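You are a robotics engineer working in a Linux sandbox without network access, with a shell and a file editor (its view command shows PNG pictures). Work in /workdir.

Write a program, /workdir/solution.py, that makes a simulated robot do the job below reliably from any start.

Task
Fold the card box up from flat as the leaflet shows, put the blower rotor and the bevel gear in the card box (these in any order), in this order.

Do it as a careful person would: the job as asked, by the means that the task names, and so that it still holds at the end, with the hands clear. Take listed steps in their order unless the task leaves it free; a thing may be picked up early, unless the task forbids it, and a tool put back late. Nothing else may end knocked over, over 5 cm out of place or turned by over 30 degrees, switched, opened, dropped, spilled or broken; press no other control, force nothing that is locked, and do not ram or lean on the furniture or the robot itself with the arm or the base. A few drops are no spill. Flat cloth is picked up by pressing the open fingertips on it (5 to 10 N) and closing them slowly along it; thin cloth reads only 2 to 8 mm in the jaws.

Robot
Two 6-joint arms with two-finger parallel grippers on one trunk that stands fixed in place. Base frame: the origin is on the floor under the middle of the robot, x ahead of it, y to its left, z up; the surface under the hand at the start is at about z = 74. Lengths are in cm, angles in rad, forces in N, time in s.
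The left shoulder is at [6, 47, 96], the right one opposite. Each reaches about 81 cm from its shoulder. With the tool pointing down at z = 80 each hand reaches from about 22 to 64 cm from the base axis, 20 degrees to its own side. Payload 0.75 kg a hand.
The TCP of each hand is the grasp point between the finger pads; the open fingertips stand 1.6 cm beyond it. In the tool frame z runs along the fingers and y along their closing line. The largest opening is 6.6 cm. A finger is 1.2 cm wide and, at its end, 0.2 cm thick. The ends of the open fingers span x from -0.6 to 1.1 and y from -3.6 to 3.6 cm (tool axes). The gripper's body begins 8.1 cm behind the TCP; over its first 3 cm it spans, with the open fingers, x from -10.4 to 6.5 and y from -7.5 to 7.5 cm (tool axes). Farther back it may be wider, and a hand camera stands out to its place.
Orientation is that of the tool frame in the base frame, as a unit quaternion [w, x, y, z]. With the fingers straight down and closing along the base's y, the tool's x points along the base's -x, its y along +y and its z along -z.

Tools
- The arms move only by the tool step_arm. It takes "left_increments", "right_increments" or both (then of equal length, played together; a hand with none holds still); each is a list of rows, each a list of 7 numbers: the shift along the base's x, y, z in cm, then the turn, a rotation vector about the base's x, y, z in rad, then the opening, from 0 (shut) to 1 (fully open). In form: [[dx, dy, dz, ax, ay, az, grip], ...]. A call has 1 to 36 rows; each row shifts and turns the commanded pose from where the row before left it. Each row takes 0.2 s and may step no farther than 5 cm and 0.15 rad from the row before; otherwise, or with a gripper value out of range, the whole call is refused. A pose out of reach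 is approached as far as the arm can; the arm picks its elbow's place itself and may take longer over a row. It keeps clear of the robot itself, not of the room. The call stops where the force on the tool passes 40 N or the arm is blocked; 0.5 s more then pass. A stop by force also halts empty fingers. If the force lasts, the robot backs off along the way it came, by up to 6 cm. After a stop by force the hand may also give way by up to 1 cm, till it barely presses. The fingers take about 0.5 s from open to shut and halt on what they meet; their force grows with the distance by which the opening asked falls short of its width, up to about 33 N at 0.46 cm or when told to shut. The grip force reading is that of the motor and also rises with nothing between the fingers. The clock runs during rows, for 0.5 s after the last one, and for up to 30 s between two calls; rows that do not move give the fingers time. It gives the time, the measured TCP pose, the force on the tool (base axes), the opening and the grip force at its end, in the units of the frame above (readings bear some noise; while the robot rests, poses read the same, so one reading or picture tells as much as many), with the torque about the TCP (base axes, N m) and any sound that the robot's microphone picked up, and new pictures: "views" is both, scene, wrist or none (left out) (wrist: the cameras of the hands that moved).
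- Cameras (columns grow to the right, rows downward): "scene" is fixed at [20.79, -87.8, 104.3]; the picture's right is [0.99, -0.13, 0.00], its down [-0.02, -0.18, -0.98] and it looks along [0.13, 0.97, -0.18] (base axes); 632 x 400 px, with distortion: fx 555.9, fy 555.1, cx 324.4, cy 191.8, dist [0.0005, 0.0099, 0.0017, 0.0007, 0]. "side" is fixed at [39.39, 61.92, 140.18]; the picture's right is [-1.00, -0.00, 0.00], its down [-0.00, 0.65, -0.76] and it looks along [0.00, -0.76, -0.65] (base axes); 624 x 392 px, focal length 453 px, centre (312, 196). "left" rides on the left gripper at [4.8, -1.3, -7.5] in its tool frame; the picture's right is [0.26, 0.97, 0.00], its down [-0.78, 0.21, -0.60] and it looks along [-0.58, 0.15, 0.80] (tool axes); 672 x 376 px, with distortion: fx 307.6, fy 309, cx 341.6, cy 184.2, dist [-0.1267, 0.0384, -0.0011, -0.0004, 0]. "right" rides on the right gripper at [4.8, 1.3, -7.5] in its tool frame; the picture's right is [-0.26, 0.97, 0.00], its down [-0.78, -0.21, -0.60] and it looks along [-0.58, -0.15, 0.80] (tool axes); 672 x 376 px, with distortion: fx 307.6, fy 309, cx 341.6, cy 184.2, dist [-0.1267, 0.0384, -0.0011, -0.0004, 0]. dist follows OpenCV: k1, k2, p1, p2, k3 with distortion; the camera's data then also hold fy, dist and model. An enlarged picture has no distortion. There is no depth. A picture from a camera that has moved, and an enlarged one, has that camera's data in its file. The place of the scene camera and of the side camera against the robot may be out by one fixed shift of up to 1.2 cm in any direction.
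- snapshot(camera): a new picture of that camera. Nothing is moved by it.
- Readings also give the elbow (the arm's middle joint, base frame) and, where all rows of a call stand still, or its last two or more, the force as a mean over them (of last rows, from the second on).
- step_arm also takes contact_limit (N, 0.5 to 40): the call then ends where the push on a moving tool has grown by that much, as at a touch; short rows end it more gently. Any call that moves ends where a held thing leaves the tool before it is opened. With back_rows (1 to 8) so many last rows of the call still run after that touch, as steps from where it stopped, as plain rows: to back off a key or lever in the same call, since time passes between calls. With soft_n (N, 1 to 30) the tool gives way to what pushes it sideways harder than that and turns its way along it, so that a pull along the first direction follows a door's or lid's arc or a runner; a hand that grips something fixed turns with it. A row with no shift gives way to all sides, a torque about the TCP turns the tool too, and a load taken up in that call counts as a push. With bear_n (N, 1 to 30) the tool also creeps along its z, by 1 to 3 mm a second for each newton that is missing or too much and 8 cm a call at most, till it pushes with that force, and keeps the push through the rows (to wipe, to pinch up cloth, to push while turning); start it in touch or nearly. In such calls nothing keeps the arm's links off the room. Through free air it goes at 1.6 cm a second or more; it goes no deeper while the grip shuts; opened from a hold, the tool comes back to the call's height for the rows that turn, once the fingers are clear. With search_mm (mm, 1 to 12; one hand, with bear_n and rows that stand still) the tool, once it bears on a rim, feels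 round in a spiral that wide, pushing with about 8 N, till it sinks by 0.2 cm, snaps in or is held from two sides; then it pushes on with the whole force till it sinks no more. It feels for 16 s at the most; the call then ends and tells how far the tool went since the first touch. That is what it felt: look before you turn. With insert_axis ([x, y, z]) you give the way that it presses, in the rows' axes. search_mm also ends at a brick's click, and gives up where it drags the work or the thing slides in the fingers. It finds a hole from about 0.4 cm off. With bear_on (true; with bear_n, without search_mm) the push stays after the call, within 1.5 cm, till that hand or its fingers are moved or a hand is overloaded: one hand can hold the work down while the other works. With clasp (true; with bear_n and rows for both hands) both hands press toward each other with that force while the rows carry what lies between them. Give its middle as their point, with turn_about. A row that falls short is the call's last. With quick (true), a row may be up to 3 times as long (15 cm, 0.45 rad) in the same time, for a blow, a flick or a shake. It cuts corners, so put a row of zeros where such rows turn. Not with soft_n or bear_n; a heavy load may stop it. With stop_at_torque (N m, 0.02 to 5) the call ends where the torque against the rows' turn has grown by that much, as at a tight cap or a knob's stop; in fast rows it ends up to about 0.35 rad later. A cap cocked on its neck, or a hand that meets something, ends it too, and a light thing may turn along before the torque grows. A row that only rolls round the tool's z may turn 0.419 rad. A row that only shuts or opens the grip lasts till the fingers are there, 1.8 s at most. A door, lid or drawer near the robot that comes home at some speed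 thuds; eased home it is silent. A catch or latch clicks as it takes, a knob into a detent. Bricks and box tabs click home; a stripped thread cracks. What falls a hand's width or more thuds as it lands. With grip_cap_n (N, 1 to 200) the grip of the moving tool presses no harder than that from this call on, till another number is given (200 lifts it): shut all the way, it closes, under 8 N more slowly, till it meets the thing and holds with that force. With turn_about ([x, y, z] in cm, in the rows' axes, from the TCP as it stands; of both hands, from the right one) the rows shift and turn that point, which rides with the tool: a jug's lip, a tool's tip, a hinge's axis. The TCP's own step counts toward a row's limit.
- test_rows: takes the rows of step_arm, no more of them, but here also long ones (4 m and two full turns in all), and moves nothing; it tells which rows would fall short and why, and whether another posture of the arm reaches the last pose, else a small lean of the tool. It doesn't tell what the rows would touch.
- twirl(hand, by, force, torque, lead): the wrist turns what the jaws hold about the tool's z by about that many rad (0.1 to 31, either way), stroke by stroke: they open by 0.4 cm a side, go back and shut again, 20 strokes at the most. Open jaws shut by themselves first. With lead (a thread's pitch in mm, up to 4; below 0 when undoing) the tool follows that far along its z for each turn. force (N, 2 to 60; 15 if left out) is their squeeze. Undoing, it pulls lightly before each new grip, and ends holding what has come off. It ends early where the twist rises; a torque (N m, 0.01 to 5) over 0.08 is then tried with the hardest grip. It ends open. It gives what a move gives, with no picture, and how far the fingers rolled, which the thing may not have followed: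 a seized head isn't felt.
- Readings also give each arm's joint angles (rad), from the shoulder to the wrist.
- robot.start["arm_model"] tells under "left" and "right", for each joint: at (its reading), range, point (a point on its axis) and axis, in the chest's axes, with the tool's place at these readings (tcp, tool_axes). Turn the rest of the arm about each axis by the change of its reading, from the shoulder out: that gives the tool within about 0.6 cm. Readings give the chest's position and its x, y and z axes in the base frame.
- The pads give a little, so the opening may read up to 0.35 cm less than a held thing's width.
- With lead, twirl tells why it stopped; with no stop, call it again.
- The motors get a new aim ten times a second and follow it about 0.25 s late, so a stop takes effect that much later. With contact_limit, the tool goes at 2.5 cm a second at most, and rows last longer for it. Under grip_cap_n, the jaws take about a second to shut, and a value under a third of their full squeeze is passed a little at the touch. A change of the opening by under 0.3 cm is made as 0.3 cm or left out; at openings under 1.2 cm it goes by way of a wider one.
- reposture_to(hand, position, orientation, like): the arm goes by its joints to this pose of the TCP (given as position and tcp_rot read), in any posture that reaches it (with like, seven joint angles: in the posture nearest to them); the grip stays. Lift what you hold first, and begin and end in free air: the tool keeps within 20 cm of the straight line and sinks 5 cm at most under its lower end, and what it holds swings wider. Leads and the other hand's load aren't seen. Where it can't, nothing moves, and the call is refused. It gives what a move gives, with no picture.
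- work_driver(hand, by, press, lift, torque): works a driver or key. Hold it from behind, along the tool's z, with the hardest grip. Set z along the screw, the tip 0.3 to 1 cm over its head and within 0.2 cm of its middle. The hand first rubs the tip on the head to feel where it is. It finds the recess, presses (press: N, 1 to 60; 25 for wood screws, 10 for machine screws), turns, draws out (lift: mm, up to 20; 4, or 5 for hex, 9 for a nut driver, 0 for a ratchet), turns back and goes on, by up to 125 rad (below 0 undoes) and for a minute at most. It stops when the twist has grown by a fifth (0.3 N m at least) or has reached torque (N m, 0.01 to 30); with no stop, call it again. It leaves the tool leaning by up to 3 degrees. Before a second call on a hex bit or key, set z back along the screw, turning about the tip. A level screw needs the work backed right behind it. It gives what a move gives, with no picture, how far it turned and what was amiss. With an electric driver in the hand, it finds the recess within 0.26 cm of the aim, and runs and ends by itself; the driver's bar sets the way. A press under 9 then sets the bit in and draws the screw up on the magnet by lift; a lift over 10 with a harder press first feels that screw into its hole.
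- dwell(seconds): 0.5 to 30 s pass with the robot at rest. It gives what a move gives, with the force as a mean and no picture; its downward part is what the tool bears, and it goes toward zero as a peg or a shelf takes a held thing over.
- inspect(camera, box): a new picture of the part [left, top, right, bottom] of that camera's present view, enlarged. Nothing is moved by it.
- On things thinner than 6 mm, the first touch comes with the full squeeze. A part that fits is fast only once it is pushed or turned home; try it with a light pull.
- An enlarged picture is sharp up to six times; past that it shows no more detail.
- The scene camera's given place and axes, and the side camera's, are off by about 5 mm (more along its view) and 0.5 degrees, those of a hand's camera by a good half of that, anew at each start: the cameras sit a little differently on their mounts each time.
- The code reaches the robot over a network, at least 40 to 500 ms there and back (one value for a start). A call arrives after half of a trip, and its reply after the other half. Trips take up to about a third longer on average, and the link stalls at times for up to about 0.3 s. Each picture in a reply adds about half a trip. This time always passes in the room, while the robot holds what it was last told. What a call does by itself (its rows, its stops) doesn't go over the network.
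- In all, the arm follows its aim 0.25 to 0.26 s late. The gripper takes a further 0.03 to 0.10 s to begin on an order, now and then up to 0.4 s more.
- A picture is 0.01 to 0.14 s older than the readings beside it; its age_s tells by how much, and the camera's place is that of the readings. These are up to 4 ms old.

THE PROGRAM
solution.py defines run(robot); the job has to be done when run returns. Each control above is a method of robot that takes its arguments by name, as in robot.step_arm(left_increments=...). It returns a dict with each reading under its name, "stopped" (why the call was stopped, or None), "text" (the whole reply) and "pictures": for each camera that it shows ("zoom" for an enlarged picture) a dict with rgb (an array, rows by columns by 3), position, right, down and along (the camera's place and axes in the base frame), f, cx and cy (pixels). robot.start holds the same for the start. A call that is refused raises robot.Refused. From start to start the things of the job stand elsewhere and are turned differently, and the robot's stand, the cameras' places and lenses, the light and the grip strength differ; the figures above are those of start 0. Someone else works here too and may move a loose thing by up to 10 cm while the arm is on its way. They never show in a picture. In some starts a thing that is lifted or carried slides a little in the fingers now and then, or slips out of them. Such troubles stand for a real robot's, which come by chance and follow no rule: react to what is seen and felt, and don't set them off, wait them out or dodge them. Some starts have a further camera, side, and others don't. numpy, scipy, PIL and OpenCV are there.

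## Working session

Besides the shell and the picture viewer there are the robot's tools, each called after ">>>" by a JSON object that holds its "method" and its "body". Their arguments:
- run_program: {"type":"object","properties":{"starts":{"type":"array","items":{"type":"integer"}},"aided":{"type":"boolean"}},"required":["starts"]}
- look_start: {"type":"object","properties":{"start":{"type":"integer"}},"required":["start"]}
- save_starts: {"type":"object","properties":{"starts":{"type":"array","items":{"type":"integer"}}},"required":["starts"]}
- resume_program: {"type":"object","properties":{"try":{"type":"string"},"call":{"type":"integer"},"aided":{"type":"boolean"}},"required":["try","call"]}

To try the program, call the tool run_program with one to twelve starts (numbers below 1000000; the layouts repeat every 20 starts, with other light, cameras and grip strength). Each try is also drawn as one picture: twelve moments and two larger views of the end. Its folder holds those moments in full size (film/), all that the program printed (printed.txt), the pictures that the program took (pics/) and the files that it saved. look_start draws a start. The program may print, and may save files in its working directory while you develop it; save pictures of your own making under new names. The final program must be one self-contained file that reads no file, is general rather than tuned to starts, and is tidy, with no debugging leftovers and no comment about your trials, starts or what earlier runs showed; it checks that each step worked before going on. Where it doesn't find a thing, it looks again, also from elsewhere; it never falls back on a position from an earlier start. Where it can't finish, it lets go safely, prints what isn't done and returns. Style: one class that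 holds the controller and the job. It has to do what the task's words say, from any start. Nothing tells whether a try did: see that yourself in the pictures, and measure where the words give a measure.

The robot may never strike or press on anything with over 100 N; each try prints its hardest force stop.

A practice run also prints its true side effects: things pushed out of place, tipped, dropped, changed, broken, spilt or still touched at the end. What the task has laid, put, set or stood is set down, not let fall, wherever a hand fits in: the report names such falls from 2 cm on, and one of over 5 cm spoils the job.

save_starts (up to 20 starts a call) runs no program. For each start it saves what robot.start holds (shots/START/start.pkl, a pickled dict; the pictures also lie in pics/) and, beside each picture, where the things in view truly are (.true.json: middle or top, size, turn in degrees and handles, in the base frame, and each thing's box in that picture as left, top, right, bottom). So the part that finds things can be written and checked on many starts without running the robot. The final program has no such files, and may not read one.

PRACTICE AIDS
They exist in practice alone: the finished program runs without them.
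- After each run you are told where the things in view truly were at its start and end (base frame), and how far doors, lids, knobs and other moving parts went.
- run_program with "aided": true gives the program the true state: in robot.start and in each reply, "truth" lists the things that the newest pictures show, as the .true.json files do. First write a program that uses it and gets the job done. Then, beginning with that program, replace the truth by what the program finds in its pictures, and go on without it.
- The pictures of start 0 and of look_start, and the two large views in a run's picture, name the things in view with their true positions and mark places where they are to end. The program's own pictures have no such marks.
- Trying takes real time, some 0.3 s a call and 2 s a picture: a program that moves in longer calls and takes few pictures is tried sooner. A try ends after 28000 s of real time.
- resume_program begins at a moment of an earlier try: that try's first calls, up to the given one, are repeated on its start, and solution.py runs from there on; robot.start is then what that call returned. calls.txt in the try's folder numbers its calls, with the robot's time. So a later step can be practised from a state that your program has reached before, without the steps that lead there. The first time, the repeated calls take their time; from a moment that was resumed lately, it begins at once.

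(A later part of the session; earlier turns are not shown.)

>>> {"method": "run_program", "body": {"starts": [132,134,135,136,137,138,140,142,143,144,145,149]}}

```text
start 132: the program ran to its end; ended at 729 s after 367 calls; force stops 0; side effects: none; picture: runs/119_start132/film.png
truly, at the start (base frame, cm): card box middle [31.8, 13.2, 74.1], turned -103.0 degrees; blower rotor middle [23.5, -17.2, 75.7], turned -107.0 degrees; card box inside top [32.2, 13.1, 74.3], turned -103.0 degrees; bevel gear middle [31.1, -19.5, 75.6], turned -107.0 degrees; order tray middle [27.3, -18.4, 74.6], turned -107.0 degrees; folded teal t-shirt middle [52.2, -30.0, 79.2], turned -90.0 degrees; card box right inner wall middle [27.2, -7.2, 74.1], turned to 0.0 degrees (shut 90.0, open 0.0); folded teal t-shirt middle [53.3, -30.1, 77.1], turned -89.0 degrees; card box right back ear middle [38.3, -2.0, 74.1], turned to 0.0 degrees (shut 90.0, open 0.0); folded teal t-shirt middle [52.5, -29.8, 75.0], turned -91.0 degrees; card box right wall top middle [28.0, -3.8, 74.1], turned to 0.0 degrees (shut 90.0, open 0.0); card box back wall middle [41.4, 11.1, 74.1], turned to 0.0 degrees (shut 90.0, open 0.0); card box front wall middle [22.2, 15.4, 74.1], turned to 0.0 degrees (shut 90.0, open 0.0); card box left outer wall middle [34.9, 26.9, 74.1], turned to 0.0 degrees (shut 90.0, open 0.0); card box right outer wall middle [28.7, -0.4, 74.1], turned to 0.0 degrees (shut 90.0, open 0.0); card box left back ear middle [44.2, 24.3, 74.1], turned to 0.0 degrees (shut 90.0, open 0.0)
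truly, at the end (base frame, cm): card box middle [32.7, 5.8, 74.1], turned -91.0 degrees; blower rotor middle [32.8, 7.5, 75.6], turned 164.0 degrees; card box inside top [33.1, 5.8, 74.3], turned -91.0 degrees; bevel gear middle [32.9, 1.8, 75.5], turned 164.0 degrees; card box left wall top middle [32.8, 16.3, 80.5], turned to 85.9 degrees (shut 90.0, open 0.0); card box left outer wall middle [32.8, 16.6, 77.3], turned to 89.5 degrees (shut 90.0, open 0.0); card box left front ear middle [28.9, 16.3, 77.4], turned to 89.5 degrees (shut 90.0, open 0.0); card box left inner wall middle [32.8, 15.9, 77.4], turned to 93.5 degrees (shut 90.0, open 0.0); card box left back ear middle [36.6, 16.2, 77.3], turned to 89.6 degrees (shut 90.0, open 0.0); order tray middle [27.4, -18.3, 74.6], turned -107.0 degrees; card box right wall top middle [32.5, -4.7, 80.5], turned to 86.6 degrees (shut 90.0, open 0.0); folded teal t-shirt middle [52.2, -30.0, 79.2], turned -90.0 degrees; card box right outer wall middle [32.5, -5.1, 77.3], turned to 89.5 degrees (shut 90.0, open 0.0); card box right front ear middle [28.6, -4.7, 77.4], turned to 89.5 degrees (shut 90.0, open 0.0); card box front wall middle [25.8, 5.9, 77.3], turned to 86.0 degrees (shut 90.0, open 0.0); card box right inner wall middle [32.5, -4.4, 77.4], turned to 92.7 degrees (shut 90.0, open 0.0)
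truly, parts that move: card box right inner wall turns from 90 (shut) to 0 (open) degrees: 0 at the start, 0 to 109.8 on the way, 92.7 at the end; card box right back ear turns from 90 (shut) to 0 (open) degrees: 0 at the start, -34.2 to 166.6 on the way, 89.6 at the end; card box right wall top turns from 90 (shut) to 0 (open) degrees: 0 at the start, 0 to 98.8 on the way, 86.6 at the end; card box back wall turns from 90 (shut) to 0 (open) degrees: 0 at the start, 0 to 148.5 on the way, 87.4 at the end; card box front wall turns from 90 (shut) to 0 (open) degrees: 0 at the start, 0 to 146.4 on the way, 86 at the end; card box left outer wall turns from 90 (shut) to 0 (open) degrees: 0 at the start, -0.3 to 90.5 on the way, 89.5 at the end; card box right outer wall turns from 90 (shut) to 0 (open) degrees: 0 at the start, 0 to 90.5 on the way, 89.5 at the end; card box left back ear turns from 90 (shut) to 0 (open) degrees: 0 at the start, -34.2 to 149.7 on the way, 89.6 at the end
The box is folded and both parts are in it.

start 134: the program ran to its end; ended at 698 s after 362 calls; force stops 0; side effects: none; picture: runs/119_start134/film.png
truly, at the start (base frame, cm): card box middle [33.5, 25.0, 74.1], turned -92.0 degrees; blower rotor middle [22.4, -9.6, 75.7], turned 179.0 degrees; card box inside top [33.9, 25.0, 74.3], turned -92.0 degrees; bevel gear middle [22.2, -17.6, 75.6], turned 179.0 degrees; card box left outer wall middle [34.1, 39.0, 74.1], turned to 0.0 degrees (shut 90.0, open 0.0); card box left back ear middle [43.8, 38.1, 74.1], turned to 0.0 degrees (shut 90.0, open 0.0); card box left wall top middle [34.3, 42.5, 74.1], turned to 0.0 degrees (shut 90.0, open 0.0); card box left inner wall middle [34.4, 45.9, 74.1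], turned to 0.0 degrees (shut 90.0, open 0.0); card box right inner wall middle [32.7, 4.1, 74.1], turned to 0.0 degrees (shut 90.0, open 0.0); card box back wall middle [43.4, 24.6, 74.1], turned to 0.0 degrees (shut 90.0, open 0.0); card box left front ear middle [24.4, 38.9, 74.1], turned to 0.0 degrees (shut 90.0, open 0.0); order tray middle [22.3, -13.6, 74.6], turned 179.0 degrees; card box right wall top middle [32.8, 7.5, 74.1], turned to 0.0 degrees (shut 90.0, open 0.0); card box front wall middle [23.7, 25.4, 74.1], turned to 0.0 degrees (shut 90.0, open 0.0); card box right outer wall middle [33.0, 11.0, 74.1], turned to 0.0 degrees (shut 90.0, open 0.0); card box right back ear middle [42.7, 11.1, 74.1], turned to 0.0 degrees (shut 90.0, open 0.0)
truly, at the end (base frame, cm): card box middle [32.1, 6.9, 74.1], turned -89.0 degrees; blower rotor middle [32.2, 8.2, 75.6], turned 89.0 degrees; card box inside top [32.5, 6.9, 74.3], turned -89.0 degrees; bevel gear middle [32.3, 2.9, 75.5], turned 90.0 degrees; card box left wall top middle [32.0, 17.4, 80.5], turned to 85.4 degrees (shut 90.0, open 0.0); card box left outer wall middle [32.0, 17.7, 77.3], turned to 89.6 degrees (shut 90.0, open 0.0); card box left inner wall middle [32.0, 17.0, 77.4], turned to 93.9 degrees (shut 90.0, open 0.0); card box left front ear middle [28.2, 17.4, 77.3], turned to 89.6 degrees (shut 90.0, open 0.0); card box left back ear middle [35.8, 17.4, 77.3], turned to 89.6 degrees (shut 90.0, open 0.0); order tray middle [22.1, -14.4, 74.6], turned 179.0 degrees; card box right wall top middle [32.2, -3.6, 80.5], turned to 87.7 degrees (shut 90.0, open 0.0); folded teal t-shirt middle [52.2, -25.0, 79.2], turned -90.0 degrees; card box front wall middle [25.3, 6.8, 77.3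], turned to 87.0 degrees (shut 90.0, open 0.0); card box back wall middle [38.9, 6.9, 77.3], turned to 88.4 degrees (shut 90.0, open 0.0); card box right outer wall middle [32.2, -4.0, 77.3], turned to 89.5 degrees (shut 90.0, open 0.0); card box right front ear middle [28.4, -3.7, 77.3], turned to 89.6 degrees (shut 90.0, open 0.0)
truly, parts that move: card box left outer wall turns from 90 (shut) to 0 (open) degrees: 0 at the start, -0.2 to 90.5 on the way, 89.6 at the end; card box left back ear turns from 90 (shut) to 0 (open) degrees: 0 at the start, -11.3 to 149.7 on the way, 89.6 at the end; card box left wall top turns from 90 (shut) to 0 (open) degrees: 0 at the start, 0 to 99.9 on the way, 85.4 at the end; card box left inner wall turns from 90 (shut) to 0 (open) degrees: 0 at the start, 0 to 106.1 on the way, 93.9 at the end; card box right inner wall turns from 90 (shut) to 0 (open) degrees: 0 at the start, 0 to 110 on the way, 91.6 at the end; card box back wall turns from 90 (shut) to 0 (open) degrees: 0 at the start, 0 to 140.3 on the way, 88.4 at the end; card box left front ear turns from 90 (shut) to 0 (open) degrees: 0 at the start, -27 to 152.5 on the way, 89.6 at the end; card box right wall top turns from 90 (shut) to 0 (open) degrees: 0 at the start, 0 to 98.6 on the way, 87.7 at the end
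The box is folded and both parts are in it.

start 135: the program ran to its end; ended at 645 s after 395 calls; force stops 1, the hardest at 40 N; side effects: none; picture: runs/119_start135/film.png
truly, at the start (base frame, cm): card box middle [29.7, 26.9, 74.1], turned -93.0 degrees; blower rotor middle [27.6, -15.2, 75.7], turned -64.0 degrees; card box inside top [30.0, 26.8, 74.3], turned -93.0 degrees; bevel gear middle [34.8, -11.7, 75.6], turned -64.0 degrees; order tray middle [31.2, -13.5, 74.6], turned -64.0 degrees; card box left outer wall middle [30.5, 40.8, 74.1], turned to 0.0 degrees (shut 90.0, open 0.0); card box back wall middle [39.5, 26.3, 74.1], turned to 0.0 degrees (shut 90.0, open 0.0); card box left back ear middle [40.1, 39.7, 74.1], turned to 0.0 degrees (shut 90.0, open 0.0); card box right inner wall middle [28.4, 6.0, 74.1], turned to 0.0 degrees (shut 90.0, open 0.0); card box left wall top middle [30.7, 44.3, 74.1], turned to 0.0 degrees (shut 90.0, open 0.0); card box right wall top middle [28.6, 9.4, 74.1], turned to 0.0 degrees (shut 90.0, open 0.0); card box front wall middle [19.9, 27.4, 74.1], turned to 0.0 degrees (shut 90.0, open 0.0); card box left front ear middle [20.8, 40.9, 74.1], turned to 0.0 degrees (shut 90.0, open 0.0); card box left inner wall middle [30.9, 47.7, 74.1], turned to 0.0 degrees (shut 90.0, open 0.0); card box right back ear middle [38.5, 12.8, 74.1], turned to 0.0 degrees (shut 90.0, open 0.0); card box right outer wall middle [28.8, 12.9, 74.1], turned to 0.0 degrees (shut 90.0, open 0.0)
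truly, at the end (base frame, cm): card box middle [33.1, 8.6, 74.1], turned -89.0 degrees; blower rotor middle [33.4, 10.5, 75.6], turned -155.0 degrees; card box inside top [33.5, 8.6, 74.3], turned -89.0 degrees; bevel gear middle [33.1, 4.7, 75.5], turned -60.0 degrees; card box left wall top middle [33.0, 19.1, 80.5], turned to 88.0 degrees (shut 90.0, open 0.0); card box left outer wall middle [33.0, 19.5, 77.3], turned to 89.5 degrees (shut 90.0, open 0.0); card box left front ear middle [29.3, 19.1, 77.2], turned to 89.6 degrees (shut 90.0, open 0.0); card box left inner wall middle [33.0, 18.8, 77.4], turned to 91.4 degrees (shut 90.0, open 0.0); card box left back ear middle [36.8, 19.2, 77.3], turned to 89.6 degrees (shut 90.0, open 0.0); order tray middle [30.3, -14.3, 74.6], turned -62.0 degrees; card box front wall middle [26.4, 8.6, 77.3], turned to 89.3 degrees (shut 90.0, open 0.0); card box back wall middle [39.9, 8.7, 77.3], turned to 86.9 degrees (shut 90.0, open 0.0); card box right wall top middle [33.2, -1.9, 80.5], turned to 89.4 degrees (shut 90.0, open 0.0); card box right outer wall middle [33.2, -2.2, 77.3], turned to 89.5 degrees (shut 90.0, open 0.0); card box right front ear middle [29.5, -1.9, 77.2], turned to 89.6 degrees (shut 90.0, open 0.0); card box right inner wall middle [33.1, -1.5, 77.4], turned to 89.9 degrees (shut 90.0, open 0.0)
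truly, parts that move: card box left outer wall turns from 90 (shut) to 0 (open) degrees: 0 at the start, 0 to 90.5 on the way, 89.5 at the end; card box back wall turns from 90 (shut) to 0 (open) degrees: 0 at the start, 0 to 144.5 on the way, 86.9 at the end; card box left back ear turns from 90 (shut) to 0 (open) degrees: 0 at the start, -22.5 to 152.4 on the way, 89.6 at the end; card box right inner wall turns from 90 (shut) to 0 (open) degrees: 0 at the start, 0 to 110.6 on the way, 89.9 at the end; card box left wall top turns from 90 (shut) to 0 (open) degrees: 0 at the start, 0 to 98.6 on the way, 88 at the end; card box right wall top turns from 90 (shut) to 0 (open) degrees: 0 at the start, 0 to 98.9 on the way, 89.4 at the end; card box front wall turns from 90 (shut) to 0 (open) degrees: 0 at the start, 0 to 138.3 on the way, 89.3 at the end; card box left front ear turns from 90 (shut) to 0 (open) degrees: 0 at the start, -7.1 to 141.3 on the way, 89.6 at the end
The box is folded and both parts are in it.

start 136: the program ran to its end; ended at 691 s after 358 calls; force stops 0; side effects: none; picture: runs/119_start136/film.png
truly, at the start (base frame, cm): card box middle [32.5, 16.1, 74.1], turned -82.0 degrees; blower rotor middle [33.3, -22.5, 75.7], turned 11.0 degrees; card box inside top [32.9, 16.1, 74.3], turned -82.0 degrees; bevel gear middle [31.7, -14.7, 75.6], turned 11.0 degrees; order tray middle [32.5, -18.6, 74.6], turned 11.0 degrees; card box right inner wall middle [35.5, -4.6, 74.1], turned to 0.0 degrees (shut 90.0, open 0.0); card box right wall top middle [35.0, -1.2, 74.1], turned to 0.0 degrees (shut 90.0, open 0.0); card box right outer wall middle [34.5, 2.2, 74.1], turned to 0.0 degrees (shut 90.0, open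 0.0); card box right back ear middle [44.0, 4.2, 74.1], turned to 0.0 degrees (shut 90.0, open 0.0); folded teal t-shirt middle [57.2, -30.0, 79.2], turned -90.0 degrees; card box right front ear middle [24.9, 1.3, 74.1], turned to 0.0 degrees (shut 90.0, open 0.0); folded teal t-shirt middle [58.3, -30.1, 77.1], turned -89.0 degrees; card box front wall middle [22.7, 14.6, 74.1], turned to 0.0 degrees (shut 90.0, open 0.0); card box back wall middle [42.2, 17.5, 74.1], turned to 0.0 degrees (shut 90.0, open 0.0); folded teal t-shirt middle [57.5, -29.8, 75.0], turned -91.0 degrees; card box left outer wall middle [30.4, 29.9, 74.1], turned to 0.0 degrees (shut 90.0, open 0.0)
truly, at the end (base frame, cm): card box middle [32.5, 6.2, 74.1], turned -91.0 degrees; blower rotor middle [32.3, 7.8, 75.6], turned 12.0 degrees; card box inside top [32.9, 6.2, 74.3], turned -91.0 degrees; bevel gear middle [32.4, 2.2, 75.5], turned 10.0 degrees; card box left wall top middle [32.6, 16.7, 80.5], turned to 88.0 degrees (shut 90.0, open 0.0); card box left front ear middle [28.7, 16.8, 77.4], turned to 89.5 degrees (shut 90.0, open 0.0); card box left outer wall middle [32.6, 17.1, 77.3], turned to 89.5 degrees (shut 90.0, open 0.0); card box left inner wall middle [32.6, 16.3, 77.4], turned to 91.3 degrees (shut 90.0, open 0.0); card box left back ear middle [36.4, 16.7, 77.3], turned to 89.6 degrees (shut 90.0, open 0.0); order tray middle [34.1, -18.9, 74.6], turned 12.0 degrees; card box right wall top middle [32.4, -4.3, 80.5], turned to 86.3 degrees (shut 90.0, open 0.0); card box front wall middle [25.6, 6.3, 77.3], turned to 86.2 degrees (shut 90.0, open 0.0); card box right outer wall middle [32.4, -4.6, 77.3], turned to 89.5 degrees (shut 90.0, open 0.0); card box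 right front ear middle [28.5, -4.3, 77.4], turned to 89.5 degrees (shut 90.0, open 0.0); card box right inner wall middle [32.4, -3.9, 77.4], turned to 93.1 degrees (shut 90.0, open 0.0); card box back wall middle [39.2, 6.1, 77.3], turned to 88.1 degrees (shut 90.0, open 0.0)
truly, parts that move: card box right inner wall turns from 90 (shut) to 0 (open) degrees: 0 at the start, 0 to 109.1 on the way, 93.1 at the end; card box right wall top turns from 90 (shut) to 0 (open) degrees: 0 at the start, 0 to 98.8 on the way, 86.3 at the end; card box right outer wall turns from 90 (shut) to 0 (open) degrees: 0 at the start, 0 to 90.5 on the way, 89.5 at the end; card box right back ear turns from 90 (shut) to 0 (open) degrees: 0 at the start, -24.1 to 160.2 on the way, 89.6 at the end; card box right front ear turns from 90 (shut) to 0 (open) degrees: 0 at the start, -22.7 to 144.9 on the way, 89.5 at the end; card box front wall turns from 90 (shut) to 0 (open) degrees: 0 at the start, 0 to 144.5 on the way, 86.2 at the end; card box back wall turns from 90 (shut) to 0 (open) degrees: 0 at the start, 0 to 145.1 on the way, 88.1 at the end; card box left outer wall turns from 90 (shut) to 0 (open) degrees: 0 at the start, 0 to 90.5 on the way, 89.5 at the end
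The box is folded and both parts are in it.

start 137: the program ran to its end; ended at 583 s after 357 calls; force stops 0; side effects: none; picture: runs/119_start137/film.png
truly, at the start (base frame, cm): card box middle [42.1, -2.4, 74.1], turned -83.0 degrees; blower rotor middle [34.5, -32.3, 75.7], turned 45.0 degrees; card box inside top [42.5, -2.3, 74.3], turned -83.0 degrees; bevel gear middle [28.9, -26.6, 75.6], turned 45.0 degrees; order tray middle [31.7, -29.4, 74.6], turned 45.0 degrees; card box left front ear middle [30.7, 9.7, 74.1], turned to 0.0 degrees (shut 90.0, open 0.0); card box front wall middle [32.3, -3.6, 74.1], turned to 0.0 degrees (shut 90.0, open 0.0); card box left outer wall middle [40.2, 11.5, 74.1], turned to 0.0 degrees (shut 90.0, open 0.0); card box right front ear middle [34.2, -17.0, 74.1], turned to 0.0 degrees (shut 90.0, open 0.0); card box right inner wall middle [44.8, -23.1, 74.1], turned to 0.0 degrees (shut 90.0, open 0.0); card box left wall top middle [39.8, 15.0, 74.1], turned to 0.0 degrees (shut 90.0, open 0.0); card box right wall top middle [44.4, -19.7, 74.1], turned to 0.0 degrees (shut 90.0, open 0.0); card box left inner wall middle [39.3, 18.4, 74.1], turned to 0.0 degrees (shut 90.0, open 0.0); card box right outer wall middle [43.9, -16.2, 74.1], turned to 0.0 degrees (shut 90.0, open 0.0); card box left back ear middle [49.9, 12.3, 74.1], turned to 0.0 degrees (shut 90.0, open 0.0); card box back wall middle [51.8, -1.1, 74.1], turned to 0.0 degrees (shut 90.0, open 0.0)
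truly, at the end (base frame, cm): card box middle [33.2, 6.7, 74.1], turned -93.0 degrees; blower rotor middle [33.0, 8.8, 75.6], turned 43.0 degrees; card box inside top [33.6, 6.7, 74.3], turned -93.0 degrees; bevel gear middle [32.9, 2.8, 75.5], turned -46.0 degrees; card box left wall top middle [33.7, 17.2, 80.5], turned to 86.6 degrees (shut 90.0, open 0.0); card box left front ear middle [29.9, 17.4, 77.4], turned to 89.5 degrees (shut 90.0, open 0.0); card box left outer wall middle [33.8, 17.6, 77.3], turned to 89.5 degrees (shut 90.0, open 0.0); card box left inner wall middle [33.7, 16.8, 77.4], turned to 92.7 degrees (shut 90.0, open 0.0); card box left back ear middle [37.4, 17.0, 77.2], turned to 89.6 degrees (shut 90.0, open 0.0); order tray middle [32.4, -30.2, 74.6], turned 47.0 degrees; card box right wall top middle [32.7, -3.8, 80.5], turned to 90.2 degrees (shut 90.0, open 0.0); card box front wall middle [26.4, 7.1, 77.3], turned to 85.9 degrees (shut 90.0, open 0.0); card box right outer wall middle [32.7, -4.1, 77.3], turned to 89.5 degrees (shut 90.0, open 0.0); card box back wall middle [39.9, 6.4, 77.3], turned to 89.1 degrees (shut 90.0, open 0.0); card box right front ear middle [28.8, -3.6, 77.4], turned to 89.5 degrees (shut 90.0, open 0.0); card box right inner wall middle [32.7, -3.4, 77.3], turned to 89.2 degrees (shut 90.0, open 0.0)
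truly, parts that move: card box left front ear turns from 90 (shut) to 0 (open) degrees: 0 at the start, -9.6 to 146.9 on the way, 89.5 at the end; card box front wall turns from 90 (shut) to 0 (open) degrees: 0 at the start, 0 to 139.5 on the way, 85.9 at the end; card box left outer wall turns from 90 (shut) to 0 (open) degrees: 0 at the start, 0 to 90.5 on the way, 89.5 at the end; card box right front ear turns from 90 (shut) to 0 (open) degrees: 0 at the start, -9.6 to 148.5 on the way, 89.5 at the end; card box right inner wall turns from 90 (shut) to 0 (open) degrees: 0 at the start, 0 to 109 on the way, 89.2 at the end; card box left wall top turns from 90 (shut) to 0 (open) degrees: 0 at the start, 0 to 98.1 on the way, 86.6 at the end; card box right wall top turns from 90 (shut) to 0 (open) degrees: 0 at the start, 0 to 98 on the way, 90.2 at the end; card box left inner wall turns from 90 (shut) to 0 (open) degrees: 0 at the start, 0 to 103.3 on the way, 92.7 at the end
The box is folded and both parts are in it.

start 138: the program ran to its end; ended at 607 s after 354 calls; force stops 0; side effects: none; picture: runs/119_start138/film.png
truly, at the start (base frame, cm): card box middle [36.0, 7.2, 74.1], turned -59.0 degrees; blower rotor middle [32.6, -25.8, 75.7], turned -79.0 degrees; card box inside top [36.4, 7.4, 74.3], turned -59.0 degrees; bevel gear middle [40.5, -24.3, 75.6], turned -79.0 degrees; order tray middle [36.5, -25.1, 74.6], turned -79.0 degrees; card box front wall middle [27.6, 2.1, 74.1], turned to 0.0 degrees (shut 90.0, open 0.0); card box right front ear middle [34.7, -9.3, 74.1], turned to 0.0 degrees (shut 90.0, open 0.0); card box left front ear middle [20.8, 13.8, 74.1], turned to 0.0 degrees (shut 90.0, open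 0.0); card box right inner wall middle [46.8, -10.7, 74.1], turned to 0.0 degrees (shut 90.0, open 0.0); card box left outer wall middle [28.8, 19.2, 74.1], turned to 0.0 degrees (shut 90.0, open 0.0); card box right wall top middle [45.0, -7.8, 74.1], turned to 0.0 degrees (shut 90.0, open 0.0); folded teal t-shirt middle [52.2, -40.0, 79.2], turned -90.0 degrees; card box left wall top middle [27.0, 22.2, 74.1], turned to 0.0 degrees (shut 90.0, open 0.0); card box right outer wall middle [43.2, -4.8, 74.1], turned to 0.0 degrees (shut 90.0, open 0.0); folded teal t-shirt middle [53.3, -40.1, 77.1], turned -89.0 degrees; card box back wall middle [44.4, 12.3, 74.1], turned to 0.0 degrees (shut 90.0, open 0.0)
truly, at the end (base frame, cm): card box middle [31.7, 6.1, 74.1], turned -88.0 degrees; blower rotor middle [31.7, 7.9, 75.6], turned -74.0 degrees; card box inside top [32.1, 6.1, 74.3], turned -88.0 degrees; bevel gear middle [31.7, 2.4, 75.5], turned -81.0 degrees; card box left wall top middle [31.3, 16.6, 80.5], turned to 89.7 degrees (shut 90.0, open 0.0); card box left outer wall middle [31.3, 16.9, 77.3], turned to 89.5 degrees (shut 90.0, open 0.0); card box left inner wall middle [31.4, 16.2, 77.4], turned to 89.7 degrees (shut 90.0, open 0.0); card box left front ear middle [27.5, 16.5, 77.4], turned to 89.6 degrees (shut 90.0, open 0.0); card box left back ear middle [35.0, 16.7, 77.2], turned to 89.6 degrees (shut 90.0, open 0.0); order tray middle [37.9, -25.0, 74.6], turned -78.0 degrees; card box right wall top middle [32.0, -4.4, 80.5], turned to 88.7 degrees (shut 90.0, open 0.0); card box right outer wall middle [32.0, -4.8, 77.3], turned to 89.5 degrees (shut 90.0, open 0.0); card box right front ear middle [28.1, -4.5, 77.4], turned to 89.6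 degrees (shut 90.0, open 0.0); card box front wall middle [24.8, 5.9, 77.3], turned to 86.3 degrees (shut 90.0, open 0.0); card box right inner wall middle [32.0, -4.0, 77.4], turned to 90.7 degrees (shut 90.0, open 0.0); card box back wall middle [38.3, 6.3, 77.3], turned to 89.5 degrees (shut 90.0, open 0.0)
truly, parts that move: card box front wall turns from 90 (shut) to 0 (open) degrees: 0 at the start, 0 to 145.1 on the way, 86.3 at the end; card box right front ear turns from 90 (shut) to 0 (open) degrees: 0 at the start, -24.1 to 148.4 on the way, 89.6 at the end; card box left front ear turns from 90 (shut) to 0 (open) degrees: 0 at the start, -24.1 to 144.1 on the way, 89.6 at the end; card box right inner wall turns from 90 (shut) to 0 (open) degrees: 0 at the start, 0 to 109.6 on the way, 90.7 at the end; card box left outer wall turns from 90 (shut) to 0 (open) degrees: 0 at the start, -0.1 to 90.5 on the way, 89.5 at the end; card box right wall top turns from 90 (shut) to 0 (open) degrees: 0 at the start, 0 to 98.3 on the way, 88.7 at the end; card box left wall top turns from 90 (shut) to 0 (open) degrees: 0 at the start, 0 to 98.3 on the way, 89.7 at the end; card box right outer wall turns from 90 (shut) to 0 (open) degrees: 0 at the start, 0 to 90.5 on the way, 89.5 at the end
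The box is folded and both parts are in it.

start 140: the program ran to its end; ended at 570 s after 363 calls; force stops 0; side effects: none; picture: runs/119_start140/film.png
truly, at the start (base frame, cm): card box middle [35.4, 0.5, 74.1], turned -54.0 degrees; blower rotor middle [32.0, -25.2, 75.7], turned -102.0 degrees; card box inside top [35.7, 0.7, 74.3], turned -54.0 degrees; bevel gear middle [39.9, -26.9, 75.6], turned -102.0 degrees; card box back wall middle [43.3, 6.3, 74.1], turned to 0.0 degrees (shut 90.0, open 0.0); card box front wall middle [27.5, -5.3, 74.1], turned to 0.0 degrees (shut 90.0, open 0.0); card box left outer wall middle [27.1, 11.8, 74.1], turned to 0.0 degrees (shut 90.0, open 0.0); card box right outer wall middle [43.7, -10.8, 74.1], turned to 0.0 degrees (shut 90.0, open 0.0); card box left back ear middle [35.2, 17.1, 74.1], turned to 0.0 degrees (shut 90.0, open 0.0); card box left front ear middle [19.6, 5.7, 74.1], turned to 0.0 degrees (shut 90.0, open 0.0); card box left wall top middle [25.0, 14.6, 74.1], turned to 0.0 degrees (shut 90.0, open 0.0); card box right back ear middle [51.2, -4.7, 74.1], turned to 0.0 degrees (shut 90.0, open 0.0); card box right front ear middle [35.5, -16.1, 74.1], turned to 0.0 degrees (shut 90.0, open 0.0); card box right wall top middle [45.7, -13.6, 74.1], turned to 0.0 degrees (shut 90.0, open 0.0); folded teal t-shirt middle [57.2, -40.0, 79.2], turned -90.0 degrees; order tray middle [35.9, -26.0, 74.6], turned -102.0 degrees
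truly, at the end (base frame, cm): card box middle [31.8, 6.1, 74.1], turned -89.0 degrees; blower rotor middle [32.0, 7.7, 75.6], turned -104.0 degrees; card box inside top [32.2, 6.1, 74.3], turned -89.0 degrees; bevel gear middle [31.4, 2.2, 75.5], turned -99.0 degrees; card box left wall top middle [31.6, 16.6, 80.5], turned to 87.7 degrees (shut 90.0, open 0.0); card box left outer wall middle [31.6, 16.9, 77.3], turned to 89.5 degrees (shut 90.0, open 0.0); card box left inner wall middle [31.6, 16.2, 77.4], turned to 91.6 degrees (shut 90.0, open 0.0); card box left front ear middle [27.8, 16.5, 77.3], turned to 89.6 degrees (shut 90.0, open 0.0); card box left back ear middle [35.4, 16.7, 77.3], turned to 89.6 degrees (shut 90.0, open 0.0); order tray middle [34.6, -25.8, 74.6], turned -103.0 degrees; card box right wall top middle [32.0, -4.4, 80.4], turned to 93.0 degrees (shut 90.0, open 0.0); card box right outer wall middle [32.0, -4.8, 77.3], turned to 89.6 degrees (shut 90.0, open 0.0); card box front wall middle [25.0, 6.0, 77.3], turned to 86.9 degrees (shut 90.0, open 0.0); card box right front ear middle [28.2, -4.5, 77.3], turned to 89.6 degrees (shut 90.0, open 0.0); card box back wall middle [38.6, 6.2, 77.3], turned to 88.0 degrees (shut 90.0, open 0.0); card box right inner wall middle [32.0, -4.1, 77.3], turned to 86.3 degrees (shut 90.0, open 0.0)
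truly, parts that move: card box back wall turns from 90 (shut) to 0 (open) degrees: 0 at the start, 0 to 145.9 on the way, 88 at the end; card box front wall turns from 90 (shut) to 0 (open) degrees: 0 at the start, 0 to 145.7 on the way, 86.9 at the end; card box left outer wall turns from 90 (shut) to 0 (open) degrees: 0 at the start, 0 to 90.5 on the way, 89.5 at the end; card box right outer wall turns from 90 (shut) to 0 (open) degrees: 0 at the start, 0 to 90.5 on the way, 89.6 at the end; card box left back ear turns from 90 (shut) to 0 (open) degrees: 0 at the start, -26.6 to 150.1 on the way, 89.6 at the end; card box left front ear turns from 90 (shut) to 0 (open) degrees: 0 at the start, -25.9 to 151.7 on the way, 89.6 at the end; card box left wall top turns from 90 (shut) to 0 (open) degrees: 0 at the start, 0 to 99.6 on the way, 87.7 at the end; card box right back ear turns from 90 (shut) to 0 (open) degrees: 0 at the start, -26.6 to 153.7 on the way, 89.6 at the end
The box is folded and both parts are in it.

start 142: the program ran to its end; ended at 579 s after 370 calls; force stops 0; side effects: none; picture: runs/119_start142/film.png
truly, at the start (base frame, cm): card box middle [41.0, 17.5, 74.1], turned -110.0 degrees; blower rotor middle [34.1, -12.5, 75.7], turned -86.0 degrees; card box inside top [41.3, 17.3, 74.3], turned -110.0 degrees; bevel gear middle [42.1, -11.8, 75.6], turned -86.0 degrees; order tray middle [38.1, -12.2, 74.6], turned -86.0 degrees; card box right inner wall middle [33.8, -2.2, 74.1], turned to 0.0 degrees (shut 90.0, open 0.0); card box right wall top middle [35.0, 1.0, 74.1], turned to 0.0 degrees (shut 90.0, open 0.0); card box right outer wall middle [36.2, 4.3, 74.1], turned to 0.0 degrees (shut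 90.0, open 0.0); card box right back ear middle [45.4, 1.5, 74.1], turned to 0.0 degrees (shut 90.0, open 0.0); card box right front ear middle [27.3, 8.1, 74.1], turned to 0.0 degrees (shut 90.0, open 0.0); card box front wall middle [31.7, 20.8, 74.1], turned to 0.0 degrees (shut 90.0, open 0.0); card box left front ear middle [36.5, 33.4, 74.1], turned to 0.0 degrees (shut 90.0, open 0.0); card box left outer wall middle [45.8, 30.6, 74.1], turned to 0.0 degrees (shut 90.0, open 0.0); card box left wall top middle [46.9, 33.9, 74.1], turned to 0.0 degrees (shut 90.0, open 0.0); card box back wall middle [50.2, 14.1, 74.1], turned to 0.0 degrees (shut 90.0, open 0.0); card box left inner wall middle [48.1, 37.1, 74.1], turned to 0.0 degrees (shut 90.0, open 0.0)
truly, at the end (base frame, cm): card box middle [32.5, 6.1, 74.1], turned -91.0 degrees; blower rotor middle [32.3, 8.0, 75.6], turned -85.0 degrees; card box inside top [32.9, 6.0, 74.3], turned -91.0 degrees; bevel gear middle [32.2, 2.0, 75.5], turned -88.0 degrees; card box left wall top middle [32.6, 16.6, 80.5], turned to 86.0 degrees (shut 90.0, open 0.0); card box left outer wall middle [32.6, 16.9, 77.3], turned to 89.6 degrees (shut 90.0, open 0.0); card box left front ear middle [28.8, 16.6, 77.3], turned to 89.6 degrees (shut 90.0, open 0.0); card box left inner wall middle [32.6, 16.2, 77.4], turned to 93.4 degrees (shut 90.0, open 0.0); card box left back ear middle [36.4, 16.5, 77.3], turned to 89.6 degrees (shut 90.0, open 0.0); card box right wall top middle [32.4, -4.5, 80.5], turned to 86.5 degrees (shut 90.0, open 0.0); order tray middle [37.1, -12.0, 74.6], turned -86.0 degrees; card box front wall middle [25.7, 6.1, 77.3], turned to 87.3 degrees (shut 90.0, open 0.0); card box right outer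 wall middle [32.4, -4.8, 77.3], turned to 89.5 degrees (shut 90.0, open 0.0); card box right front ear middle [28.6, -4.4, 77.3], turned to 89.6 degrees (shut 90.0, open 0.0); card box right inner wall middle [32.4, -4.1, 77.4], turned to 92.8 degrees (shut 90.0, open 0.0); card box right back ear middle [36.2, -4.5, 77.3], turned to 89.6 degrees (shut 90.0, open 0.0)
truly, parts that move: card box right inner wall turns from 90 (shut) to 0 (open) degrees: 0 at the start, 0 to 108.9 on the way, 92.8 at the end; card box right wall top turns from 90 (shut) to 0 (open) degrees: 0 at the start, 0 to 99 on the way, 86.5 at the end; card box right outer wall turns from 90 (shut) to 0 (open) degrees: 0 at the start, 0 to 90.5 on the way, 89.5 at the end; card box right back ear turns from 90 (shut) to 0 (open) degrees: 0 at the start, -24.5 to 156.4 on the way, 89.6 at the end; card box right front ear turns from 90 (shut) to 0 (open) degrees: 0 at the start, -29.5 to 146.9 on the way, 89.6 at the end; card box front wall turns from 90 (shut) to 0 (open) degrees: 0 at the start, 0 to 147.4 on the way, 87.3 at the end; card box left front ear turns from 90 (shut) to 0 (open) degrees: 0 at the start, -29.5 to 147.2 on the way, 89.6 at the end; card box left outer wall turns from 90 (shut) to 0 (open) degrees: 0 at the start, 0 to 90.5 on the way, 89.6 at the end
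The box is folded and both parts are in it.

start 143: the program ran to its end; ended at 643 s after 364 calls; force stops 0; side effects: none; picture: runs/119_start143/film.png
truly, at the start (base frame, cm): card box middle [26.0, 19.8, 74.1], turned -66.0 degrees; blower rotor middle [25.2, -20.2, 75.7], turned -3.0 degrees; card box inside top [26.4, 19.9, 74.3], turned -66.0 degrees; bevel gear middle [25.6, -12.2, 75.6], turned -3.0 degrees; box leaflet middle [63.5, 19.4, 87.3], turned -107.0 degrees; card box back wall middle [35.0, 23.8, 74.1], turned to 0.0 degrees (shut 90.0, open 0.0); order tray middle [25.4, -16.2, 74.6], turned -3.0 degrees; card box left back ear middle [29.3, 36.0, 74.1], turned to 0.0 degrees (shut 90.0, open 0.0); card box right back ear middle [40.4, 11.4, 74.1], turned to 0.0 degrees (shut 90.0, open 0.0); card box right inner wall middle [34.6, 0.7, 74.1], turned to 0.0 degrees (shut 90.0, open 0.0); card box right front ear middle [22.7, 3.5, 74.1], turned to 0.0 degrees (shut 90.0, open 0.0); card box right wall top middle [33.2, 3.8, 74.1], turned to 0.0 degrees (shut 90.0, open 0.0); card box right outer wall middle [31.7, 7.0, 74.1], turned to 0.0 degrees (shut 90.0, open 0.0); card box left outer wall middle [20.3, 32.5, 74.1], turned to 0.0 degrees (shut 90.0, open 0.0); card box left wall top middle [18.9, 35.7, 74.1], turned to 0.0 degrees (shut 90.0, open 0.0); card box left inner wall middle [17.4, 38.8, 74.1], turned to 0.0 degrees (shut 90.0, open 0.0)
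truly, at the end (base frame, cm): card box middle [32.6, 6.1, 74.1], turned -91.0 degrees; blower rotor middle [32.4, 7.8, 75.6], turned -92.0 degrees; card box inside top [33.0, 6.1, 74.3], turned -91.0 degrees; bevel gear middle [32.2, 2.2, 75.5], turned -90.0 degrees; card box left wall top middle [32.9, 16.7, 80.4], turned to 91.4 degrees (shut 90.0, open 0.0); card box left outer wall middle [32.9, 17.0, 77.3], turned to 89.5 degrees (shut 90.0, open 0.0); card box left inner wall middle [32.9, 16.3, 77.3], turned to 88.0 degrees (shut 90.0, open 0.0); card box left back ear middle [36.6, 16.6, 77.3], turned to 89.6 degrees (shut 90.0, open 0.0); order tray middle [25.3, -18.0, 74.6], turned -3.0 degrees; card box right wall top middle [32.4, -4.4, 80.5], turned to 89.4 degrees (shut 90.0, open 0.0); folded teal t-shirt middle [52.2, -30.0, 79.2], turned -90.0 degrees; card box front wall middle [25.8, 6.3, 77.3], turned to 87.1 degrees (shut 90.0, open 0.0); card box right outer wall middle [32.4, -4.7, 77.3], turned to 89.5 degrees (shut 90.0, open 0.0); card box right front ear middle [28.6, -4.3, 77.3], turned to 89.6 degrees (shut 90.0, open 0.0); card box right inner wall middle [32.4, -4.0, 77.4], turned to 90.0 degrees (shut 90.0, open 0.0); card box right back ear middle [36.2, -4.5, 77.3], turned to 89.6 degrees (shut 90.0, open 0.0)
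truly, parts that move: card box back wall turns from 90 (shut) to 0 (open) degrees: 0 at the start, 0 to 145.5 on the way, 87.9 at the end; card box left back ear turns from 90 (shut) to 0 (open) degrees: 0 at the start, -25.2 to 153.4 on the way, 89.6 at the end; card box right back ear turns from 90 (shut) to 0 (open) degrees: 0 at the start, -25.2 to 161.6 on the way, 89.6 at the end; card box right inner wall turns from 90 (shut) to 0 (open) degrees: 0 at the start, -0.1 to 110.2 on the way, 90 at the end; card box right front ear turns from 90 (shut) to 0 (open) degrees: 0 at the start, -27.9 to 153 on the way, 89.6 at the end; card box right wall top turns from 90 (shut) to 0 (open) degrees: 0 at the start, 0 to 99.4 on the way, 89.4 at the end; card box right outer wall turns from 90 (shut) to 0 (open) degrees: 0 at the start, 0 to 90.5 on the way, 89.5 at the end; card box left outer wall turns from 90 (shut) to 0 (open) degrees: 0 at the start, -0.1 to 90.5 on the way, 89.5 at the end
The box is folded and both parts are in it.

start 144: the program ran to its end; ended at 585 s after 362 calls; force stops 0; side effects: none; picture: runs/119_start144/film.png
truly, at the start (base frame, cm): card box middle [30.8, 16.9, 74.1], turned -103.0 degrees; blower rotor middle [26.4, -15.3, 75.7], turned -105.0 degrees; card box inside top [31.2, 16.8, 74.3], turned -103.0 degrees; bevel gear middle [34.2, -17.4, 75.6], turned -105.0 degrees; order tray middle [30.3, -16.3, 74.6], turned -105.0 degrees; card box right inner wall middle [26.0, -3.5, 74.1], turned to 0.0 degrees (shut 90.0, open 0.0); card box right back ear middle [37.1, 1.5, 74.1], turned to 0.0 degrees (shut 90.0, open 0.0); card box right wall top middle [26.8, -0.1, 74.1], turned to 0.0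 degrees (shut 90.0, open 0.0); card box right outer wall middle [27.6, 3.2, 74.1], turned to 0.0 degrees (shut 90.0, open 0.0); card box left outer wall middle [34.0, 30.5, 74.1], turned to 0.0 degrees (shut 90.0, open 0.0); card box left back ear middle [43.3, 27.8, 74.1], turned to 0.0 degrees (shut 90.0, open 0.0); card box back wall middle [40.3, 14.6, 74.1], turned to 0.0 degrees (shut 90.0, open 0.0); card box left wall top middle [34.8, 33.9, 74.1], turned to 0.0 degrees (shut 90.0, open 0.0); card box left front ear middle [24.4, 32.2, 74.1], turned to 0.0 degrees (shut 90.0, open 0.0); card box left inner wall middle [35.6, 37.2, 74.1], turned to 0.0 degrees (shut 90.0, open 0.0); card box front wall middle [21.2, 19.1, 74.1], turned to 0.0 degrees (shut 90.0, open 0.0)
truly, at the end (base frame, cm): card box middle [32.4, 5.7, 74.1], turned -89.0 degrees; blower rotor middle [32.6, 7.5, 75.6], turned 165.0 degrees; card box inside top [32.8, 5.7, 74.3], turned -89.0 degrees; bevel gear middle [32.5, 1.8, 75.5], turned -105.0 degrees; card box left wall top middle [32.3, 16.3, 80.5], turned to 89.6 degrees (shut 90.0, open 0.0); card box left outer wall middle [32.3, 16.6, 77.3], turned to 89.5 degrees (shut 90.0, open 0.0); card box left front ear middle [28.4, 16.2, 77.3], turned to 89.6 degrees (shut 90.0, open 0.0); card box left inner wall middle [32.3, 15.9, 77.4], turned to 89.8 degrees (shut 90.0, open 0.0); card box left back ear middle [36.0, 16.3, 77.3], turned to 89.6 degrees (shut 90.0, open 0.0); order tray middle [29.9, -16.2, 74.6], turned -106.0 degrees; card box right wall top middle [32.5, -4.8, 80.5], turned to 87.6 degrees (shut 90.0, open 0.0); folded teal t-shirt middle [52.2, -30.0, 79.2], turned -90.0 degrees; card box right outer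 wall middle [32.5, -5.1, 77.3], turned to 89.5 degrees (shut 90.0, open 0.0); card box front wall middle [25.6, 5.7, 77.3], turned to 86.9 degrees (shut 90.0, open 0.0); card box right inner wall middle [32.5, -4.4, 77.4], turned to 91.7 degrees (shut 90.0, open 0.0); card box right back ear middle [36.3, -4.7, 77.3], turned to 89.6 degrees (shut 90.0, open 0.0)
truly, parts that move: card box right inner wall turns from 90 (shut) to 0 (open) degrees: 0 at the start, 0 to 110.2 on the way, 91.7 at the end; card box right back ear turns from 90 (shut) to 0 (open) degrees: 0 at the start, -23.4 to 158.9 on the way, 89.6 at the end; card box right wall top turns from 90 (shut) to 0 (open) degrees: 0 at the start, 0 to 99.5 on the way, 87.6 at the end; card box right outer wall turns from 90 (shut) to 0 (open) degrees: 0 at the start, 0 to 90.4 on the way, 89.5 at the end; card box left outer wall turns from 90 (shut) to 0 (open) degrees: 0 at the start, 0 to 90.5 on the way, 89.5 at the end; card box left back ear turns from 90 (shut) to 0 (open) degrees: 0 at the start, -23.4 to 150.3 on the way, 89.6 at the end; card box back wall turns from 90 (shut) to 0 (open) degrees: 0 at the start, 0 to 144.8 on the way, 87.8 at the end; card box left wall top turns from 90 (shut) to 0 (open) degrees: 0 at the start, 0 to 99.9 on the way, 89.6 at the end
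The box is folded and both parts are in it.

start 145: the program ran to its end; ended at 663 s after 361 calls; force stops 0; side effects: none; picture: runs/119_start145/film.png
truly, at the start (base frame, cm): card box middle [42.6, 13.8, 74.1], turned -64.0 degrees; blower rotor middle [39.5, -24.9, 75.7], turned -79.0 degrees; card box inside top [43.0, 14.0, 74.3], turned -64.0 degrees; bevel gear middle [47.4, -23.4, 75.6], turned -79.0 degrees; order tray middle [43.5, -24.1, 74.6], turned -79.0 degrees; card box right front ear middle [39.9, -2.6, 74.1], turned to 0.0 degrees (shut 90.0, open 0.0); card box right inner wall middle [51.8, -5.0, 74.1], turned to 0.0 degrees (shut 90.0, open 0.0); card box right wall top middle [50.3, -1.9, 74.1], turned to 0.0 degrees (shut 90.0, open 0.0); card box right outer wall middle [48.8, 1.2, 74.1], turned to 0.0 degrees (shut 90.0, open 0.0); card box front wall middle [33.8, 9.4, 74.1], turned to 0.0 degrees (shut 90.0, open 0.0); card box left front ear middle [28.0, 21.6, 74.1], turned to 0.0 degrees (shut 90.0, open 0.0); card box left outer wall middle [36.4, 26.3, 74.1], turned to 0.0 degrees (shut 90.0, open 0.0); folded teal t-shirt middle [62.2, -40.0, 79.2], turned -90.0 degrees; card box right back ear middle [57.2, 5.9, 74.1], turned to 0.0 degrees (shut 90.0, open 0.0); card box left wall top middle [34.9, 29.5, 74.1], turned to 0.0 degrees (shut 90.0, open 0.0); folded teal t-shirt middle [63.3, -40.1, 77.1], turned -89.0 degrees
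truly, at the end (base frame, cm): card box middle [32.3, 6.2, 74.1], turned -91.0 degrees; blower rotor middle [32.4, 8.0, 75.6], turned -79.0 degrees; card box inside top [32.7, 6.2, 74.3], turned -91.0 degrees; bevel gear middle [32.1, 2.2, 75.5], turned -83.0 degrees; card box left wall top middle [32.4, 16.7, 80.5], turned to 87.2 degrees (shut 90.0, open 0.0); card box left outer wall middle [32.4, 17.1, 77.3], turned to 89.5 degrees (shut 90.0, open 0.0); card box left front ear middle [28.6, 16.8, 77.3], turned to 89.6 degrees (shut 90.0, open 0.0); card box left inner wall middle [32.4, 16.4, 77.4], turned to 92.2 degrees (shut 90.0, open 0.0); card box left back ear middle [36.2, 16.7, 77.3], turned to 89.6 degrees (shut 90.0, open 0.0); order tray middle [41.2, -24.6, 74.6], turned -80.0 degrees; card box right wall top middle [32.1, -4.3, 80.4], turned to 94.1 degrees (shut 90.0, open 0.0); card box front wall middle [25.5, 6.3, 77.3], turned to 87.0 degrees (shut 90.0, open 0.0); card box back wall middle [39.1, 6.1, 77.3], turned to 87.3 degrees (shut 90.0, open 0.0); card box right outer wall middle [32.1, -4.6, 77.3], turned to 89.6 degrees (shut 90.0, open 0.0); card box right front ear middle [28.3, -4.2, 77.3], turned to 89.6 degrees (shut 90.0, open 0.0); card box right inner wall middle [32.1, -3.9, 77.3], turned to 85.3 degrees (shut 90.0, open 0.0)
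truly, parts that move: card box right front ear turns from 90 (shut) to 0 (open) degrees: 0 at the start, -23.5 to 156.1 on the way, 89.6 at the end; card box right inner wall turns from 90 (shut) to 0 (open) degrees: 0 at the start, 0 to 110.3 on the way, 85.3 at the end; card box right wall top turns from 90 (shut) to 0 (open) degrees: 0 at the start, 0 to 99.3 on the way, 94.1 at the end; card box right outer wall turns from 90 (shut) to 0 (open) degrees: 0 at the start, 0 to 90.5 on the way, 89.6 at the end; card box front wall turns from 90 (shut) to 0 (open) degrees: 0 at the start, 0 to 144.8 on the way, 87 at the end; card box left front ear turns from 90 (shut) to 0 (open) degrees: 0 at the start, -23.5 to 149.9 on the way, 89.6 at the end; card box left outer wall turns from 90 (shut) to 0 (open) degrees: 0 at the start, 0 to 90.5 on the way, 89.5 at the end; card box right back ear turns from 90 (shut) to 0 (open) degrees: 0 at the start, -20.6 to 154.3 on the way, 89.6 at the end
The box is folded and both parts are in it.

start 149: the program ran to its end; ended at 641 s after 388 calls; force stops 0; side effects: none; picture: runs/119_start149/film.png
truly, at the start (base frame, cm): card box middle [34.0, 18.8, 74.1], turned -67.0 degrees; blower rotor middle [38.0, -21.7, 75.7], turned -68.0 degrees; card box inside top [34.4, 19.0, 74.3], turned -67.0 degrees; bevel gear middle [45.4, -18.6, 75.6], turned -68.0 degrees; card box back wall middle [43.0, 22.7, 74.1], turned to 0.0 degrees (shut 90.0, open 0.0); order tray middle [41.7, -20.1, 74.6], turned -68.0 degrees; card box right inner wall middle [42.1, -0.4, 74.1], turned to 0.0 degrees (shut 90.0, open 0.0); card box right front ear middle [30.3, 2.7, 74.1], turned to 0.0 degrees (shut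 90.0, open 0.0); card box right wall top middle [40.8, 2.7, 74.1], turned to 0.0 degrees (shut 90.0, open 0.0); card box front wall middle [24.9, 15.0, 74.1], turned to 0.0 degrees (shut 90.0, open 0.0); card box right outer wall middle [39.4, 6.0, 74.1], turned to 0.0 degrees (shut 90.0, open 0.0); card box right back ear middle [48.2, 10.2, 74.1], turned to 0.0 degrees (shut 90.0, open 0.0); card box left outer wall middle [28.5, 31.7, 74.1], turned to 0.0 degrees (shut 90.0, open 0.0); card box left back ear middle [37.6, 35.0, 74.1], turned to 0.0 degrees (shut 90.0, open 0.0); card box left wall top middle [27.2, 35.0, 74.1], turned to 0.0 degrees (shut 90.0, open 0.0); card box left front ear middle [19.8, 27.5, 74.1], turned to 0.0 degrees (shut 90.0, open 0.0)
truly, at the end (base frame, cm): card box middle [31.9, 7.4, 74.2], turned -89.0 degrees; blower rotor middle [32.2, 9.1, 75.6], turned -65.0 degrees; card box inside top [32.3, 7.5, 74.3], turned -89.0 degrees; bevel gear middle [32.1, 3.8, 75.5], turned -67.0 degrees; card box left wall top middle [31.7, 18.0, 80.4], turned to 94.8 degrees (shut 90.0, open 0.0); card box left outer wall middle [31.7, 18.3, 77.3], turned to 89.6 degrees (shut 90.0, open 0.0); card box left inner wall middle [31.7, 17.6, 77.3], turned to 84.5 degrees (shut 90.0, open 0.0); card box left front ear middle [27.9, 17.9, 77.3], turned to 89.6 degrees (shut 90.0, open 0.0); card box left back ear middle [35.5, 18.0, 77.3], turned to 89.6 degrees (shut 90.0, open 0.0); order tray middle [42.5, -20.0, 74.6], turned -68.0 degrees; card box front wall middle [25.1, 7.3, 77.3], turned to 86.6 degrees (shut 90.0, open 0.0); card box back wall middle [38.7, 7.6, 77.3], turned to 87.8 degrees (shut 90.0, open 0.0); card box right wall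 top middle [32.1, -3.1, 80.5], turned to 87.8 degrees (shut 90.0, open 0.0); card box right outer wall middle [32.2, -3.4, 77.3], turned to 89.5 degrees (shut 90.0, open 0.0); card box right front ear middle [28.3, -3.1, 77.3], turned to 89.6 degrees (shut 90.0, open 0.0); card box right inner wall middle [32.1, -2.7, 77.4], turned to 91.6 degrees (shut 90.0, open 0.0)
truly, parts that move: card box back wall turns from 90 (shut) to 0 (open) degrees: 0 at the start, 0 to 150.9 on the way, 87.8 at the end; card box right inner wall turns from 90 (shut) to 0 (open) degrees: 0 at the start, 0 to 109.9 on the way, 91.6 at the end; card box right front ear turns from 90 (shut) to 0 (open) degrees: 0 at the start, -24.6 to 149.9 on the way, 89.6 at the end; card box right wall top turns from 90 (shut) to 0 (open) degrees: 0 at the start, 0 to 98.5 on the way, 87.8 at the end; card box front wall turns from 90 (shut) to 0 (open) degrees: 0 at the start, 0 to 145.2 on the way, 86.6 at the end; card box right outer wall turns from 90 (shut) to 0 (open) degrees: 0 at the start, 0 to 90.5 on the way, 89.5 at the end; card box right back ear turns from 90 (shut) to 0 (open) degrees: 0 at the start, -44 to 163.5 on the way, 89.6 at the end; card box left outer wall turns from 90 (shut) to 0 (open) degrees: 0 at the start, 0 to 90.5 on the way, 89.6 at the end
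The box is folded and both parts are in it.
```

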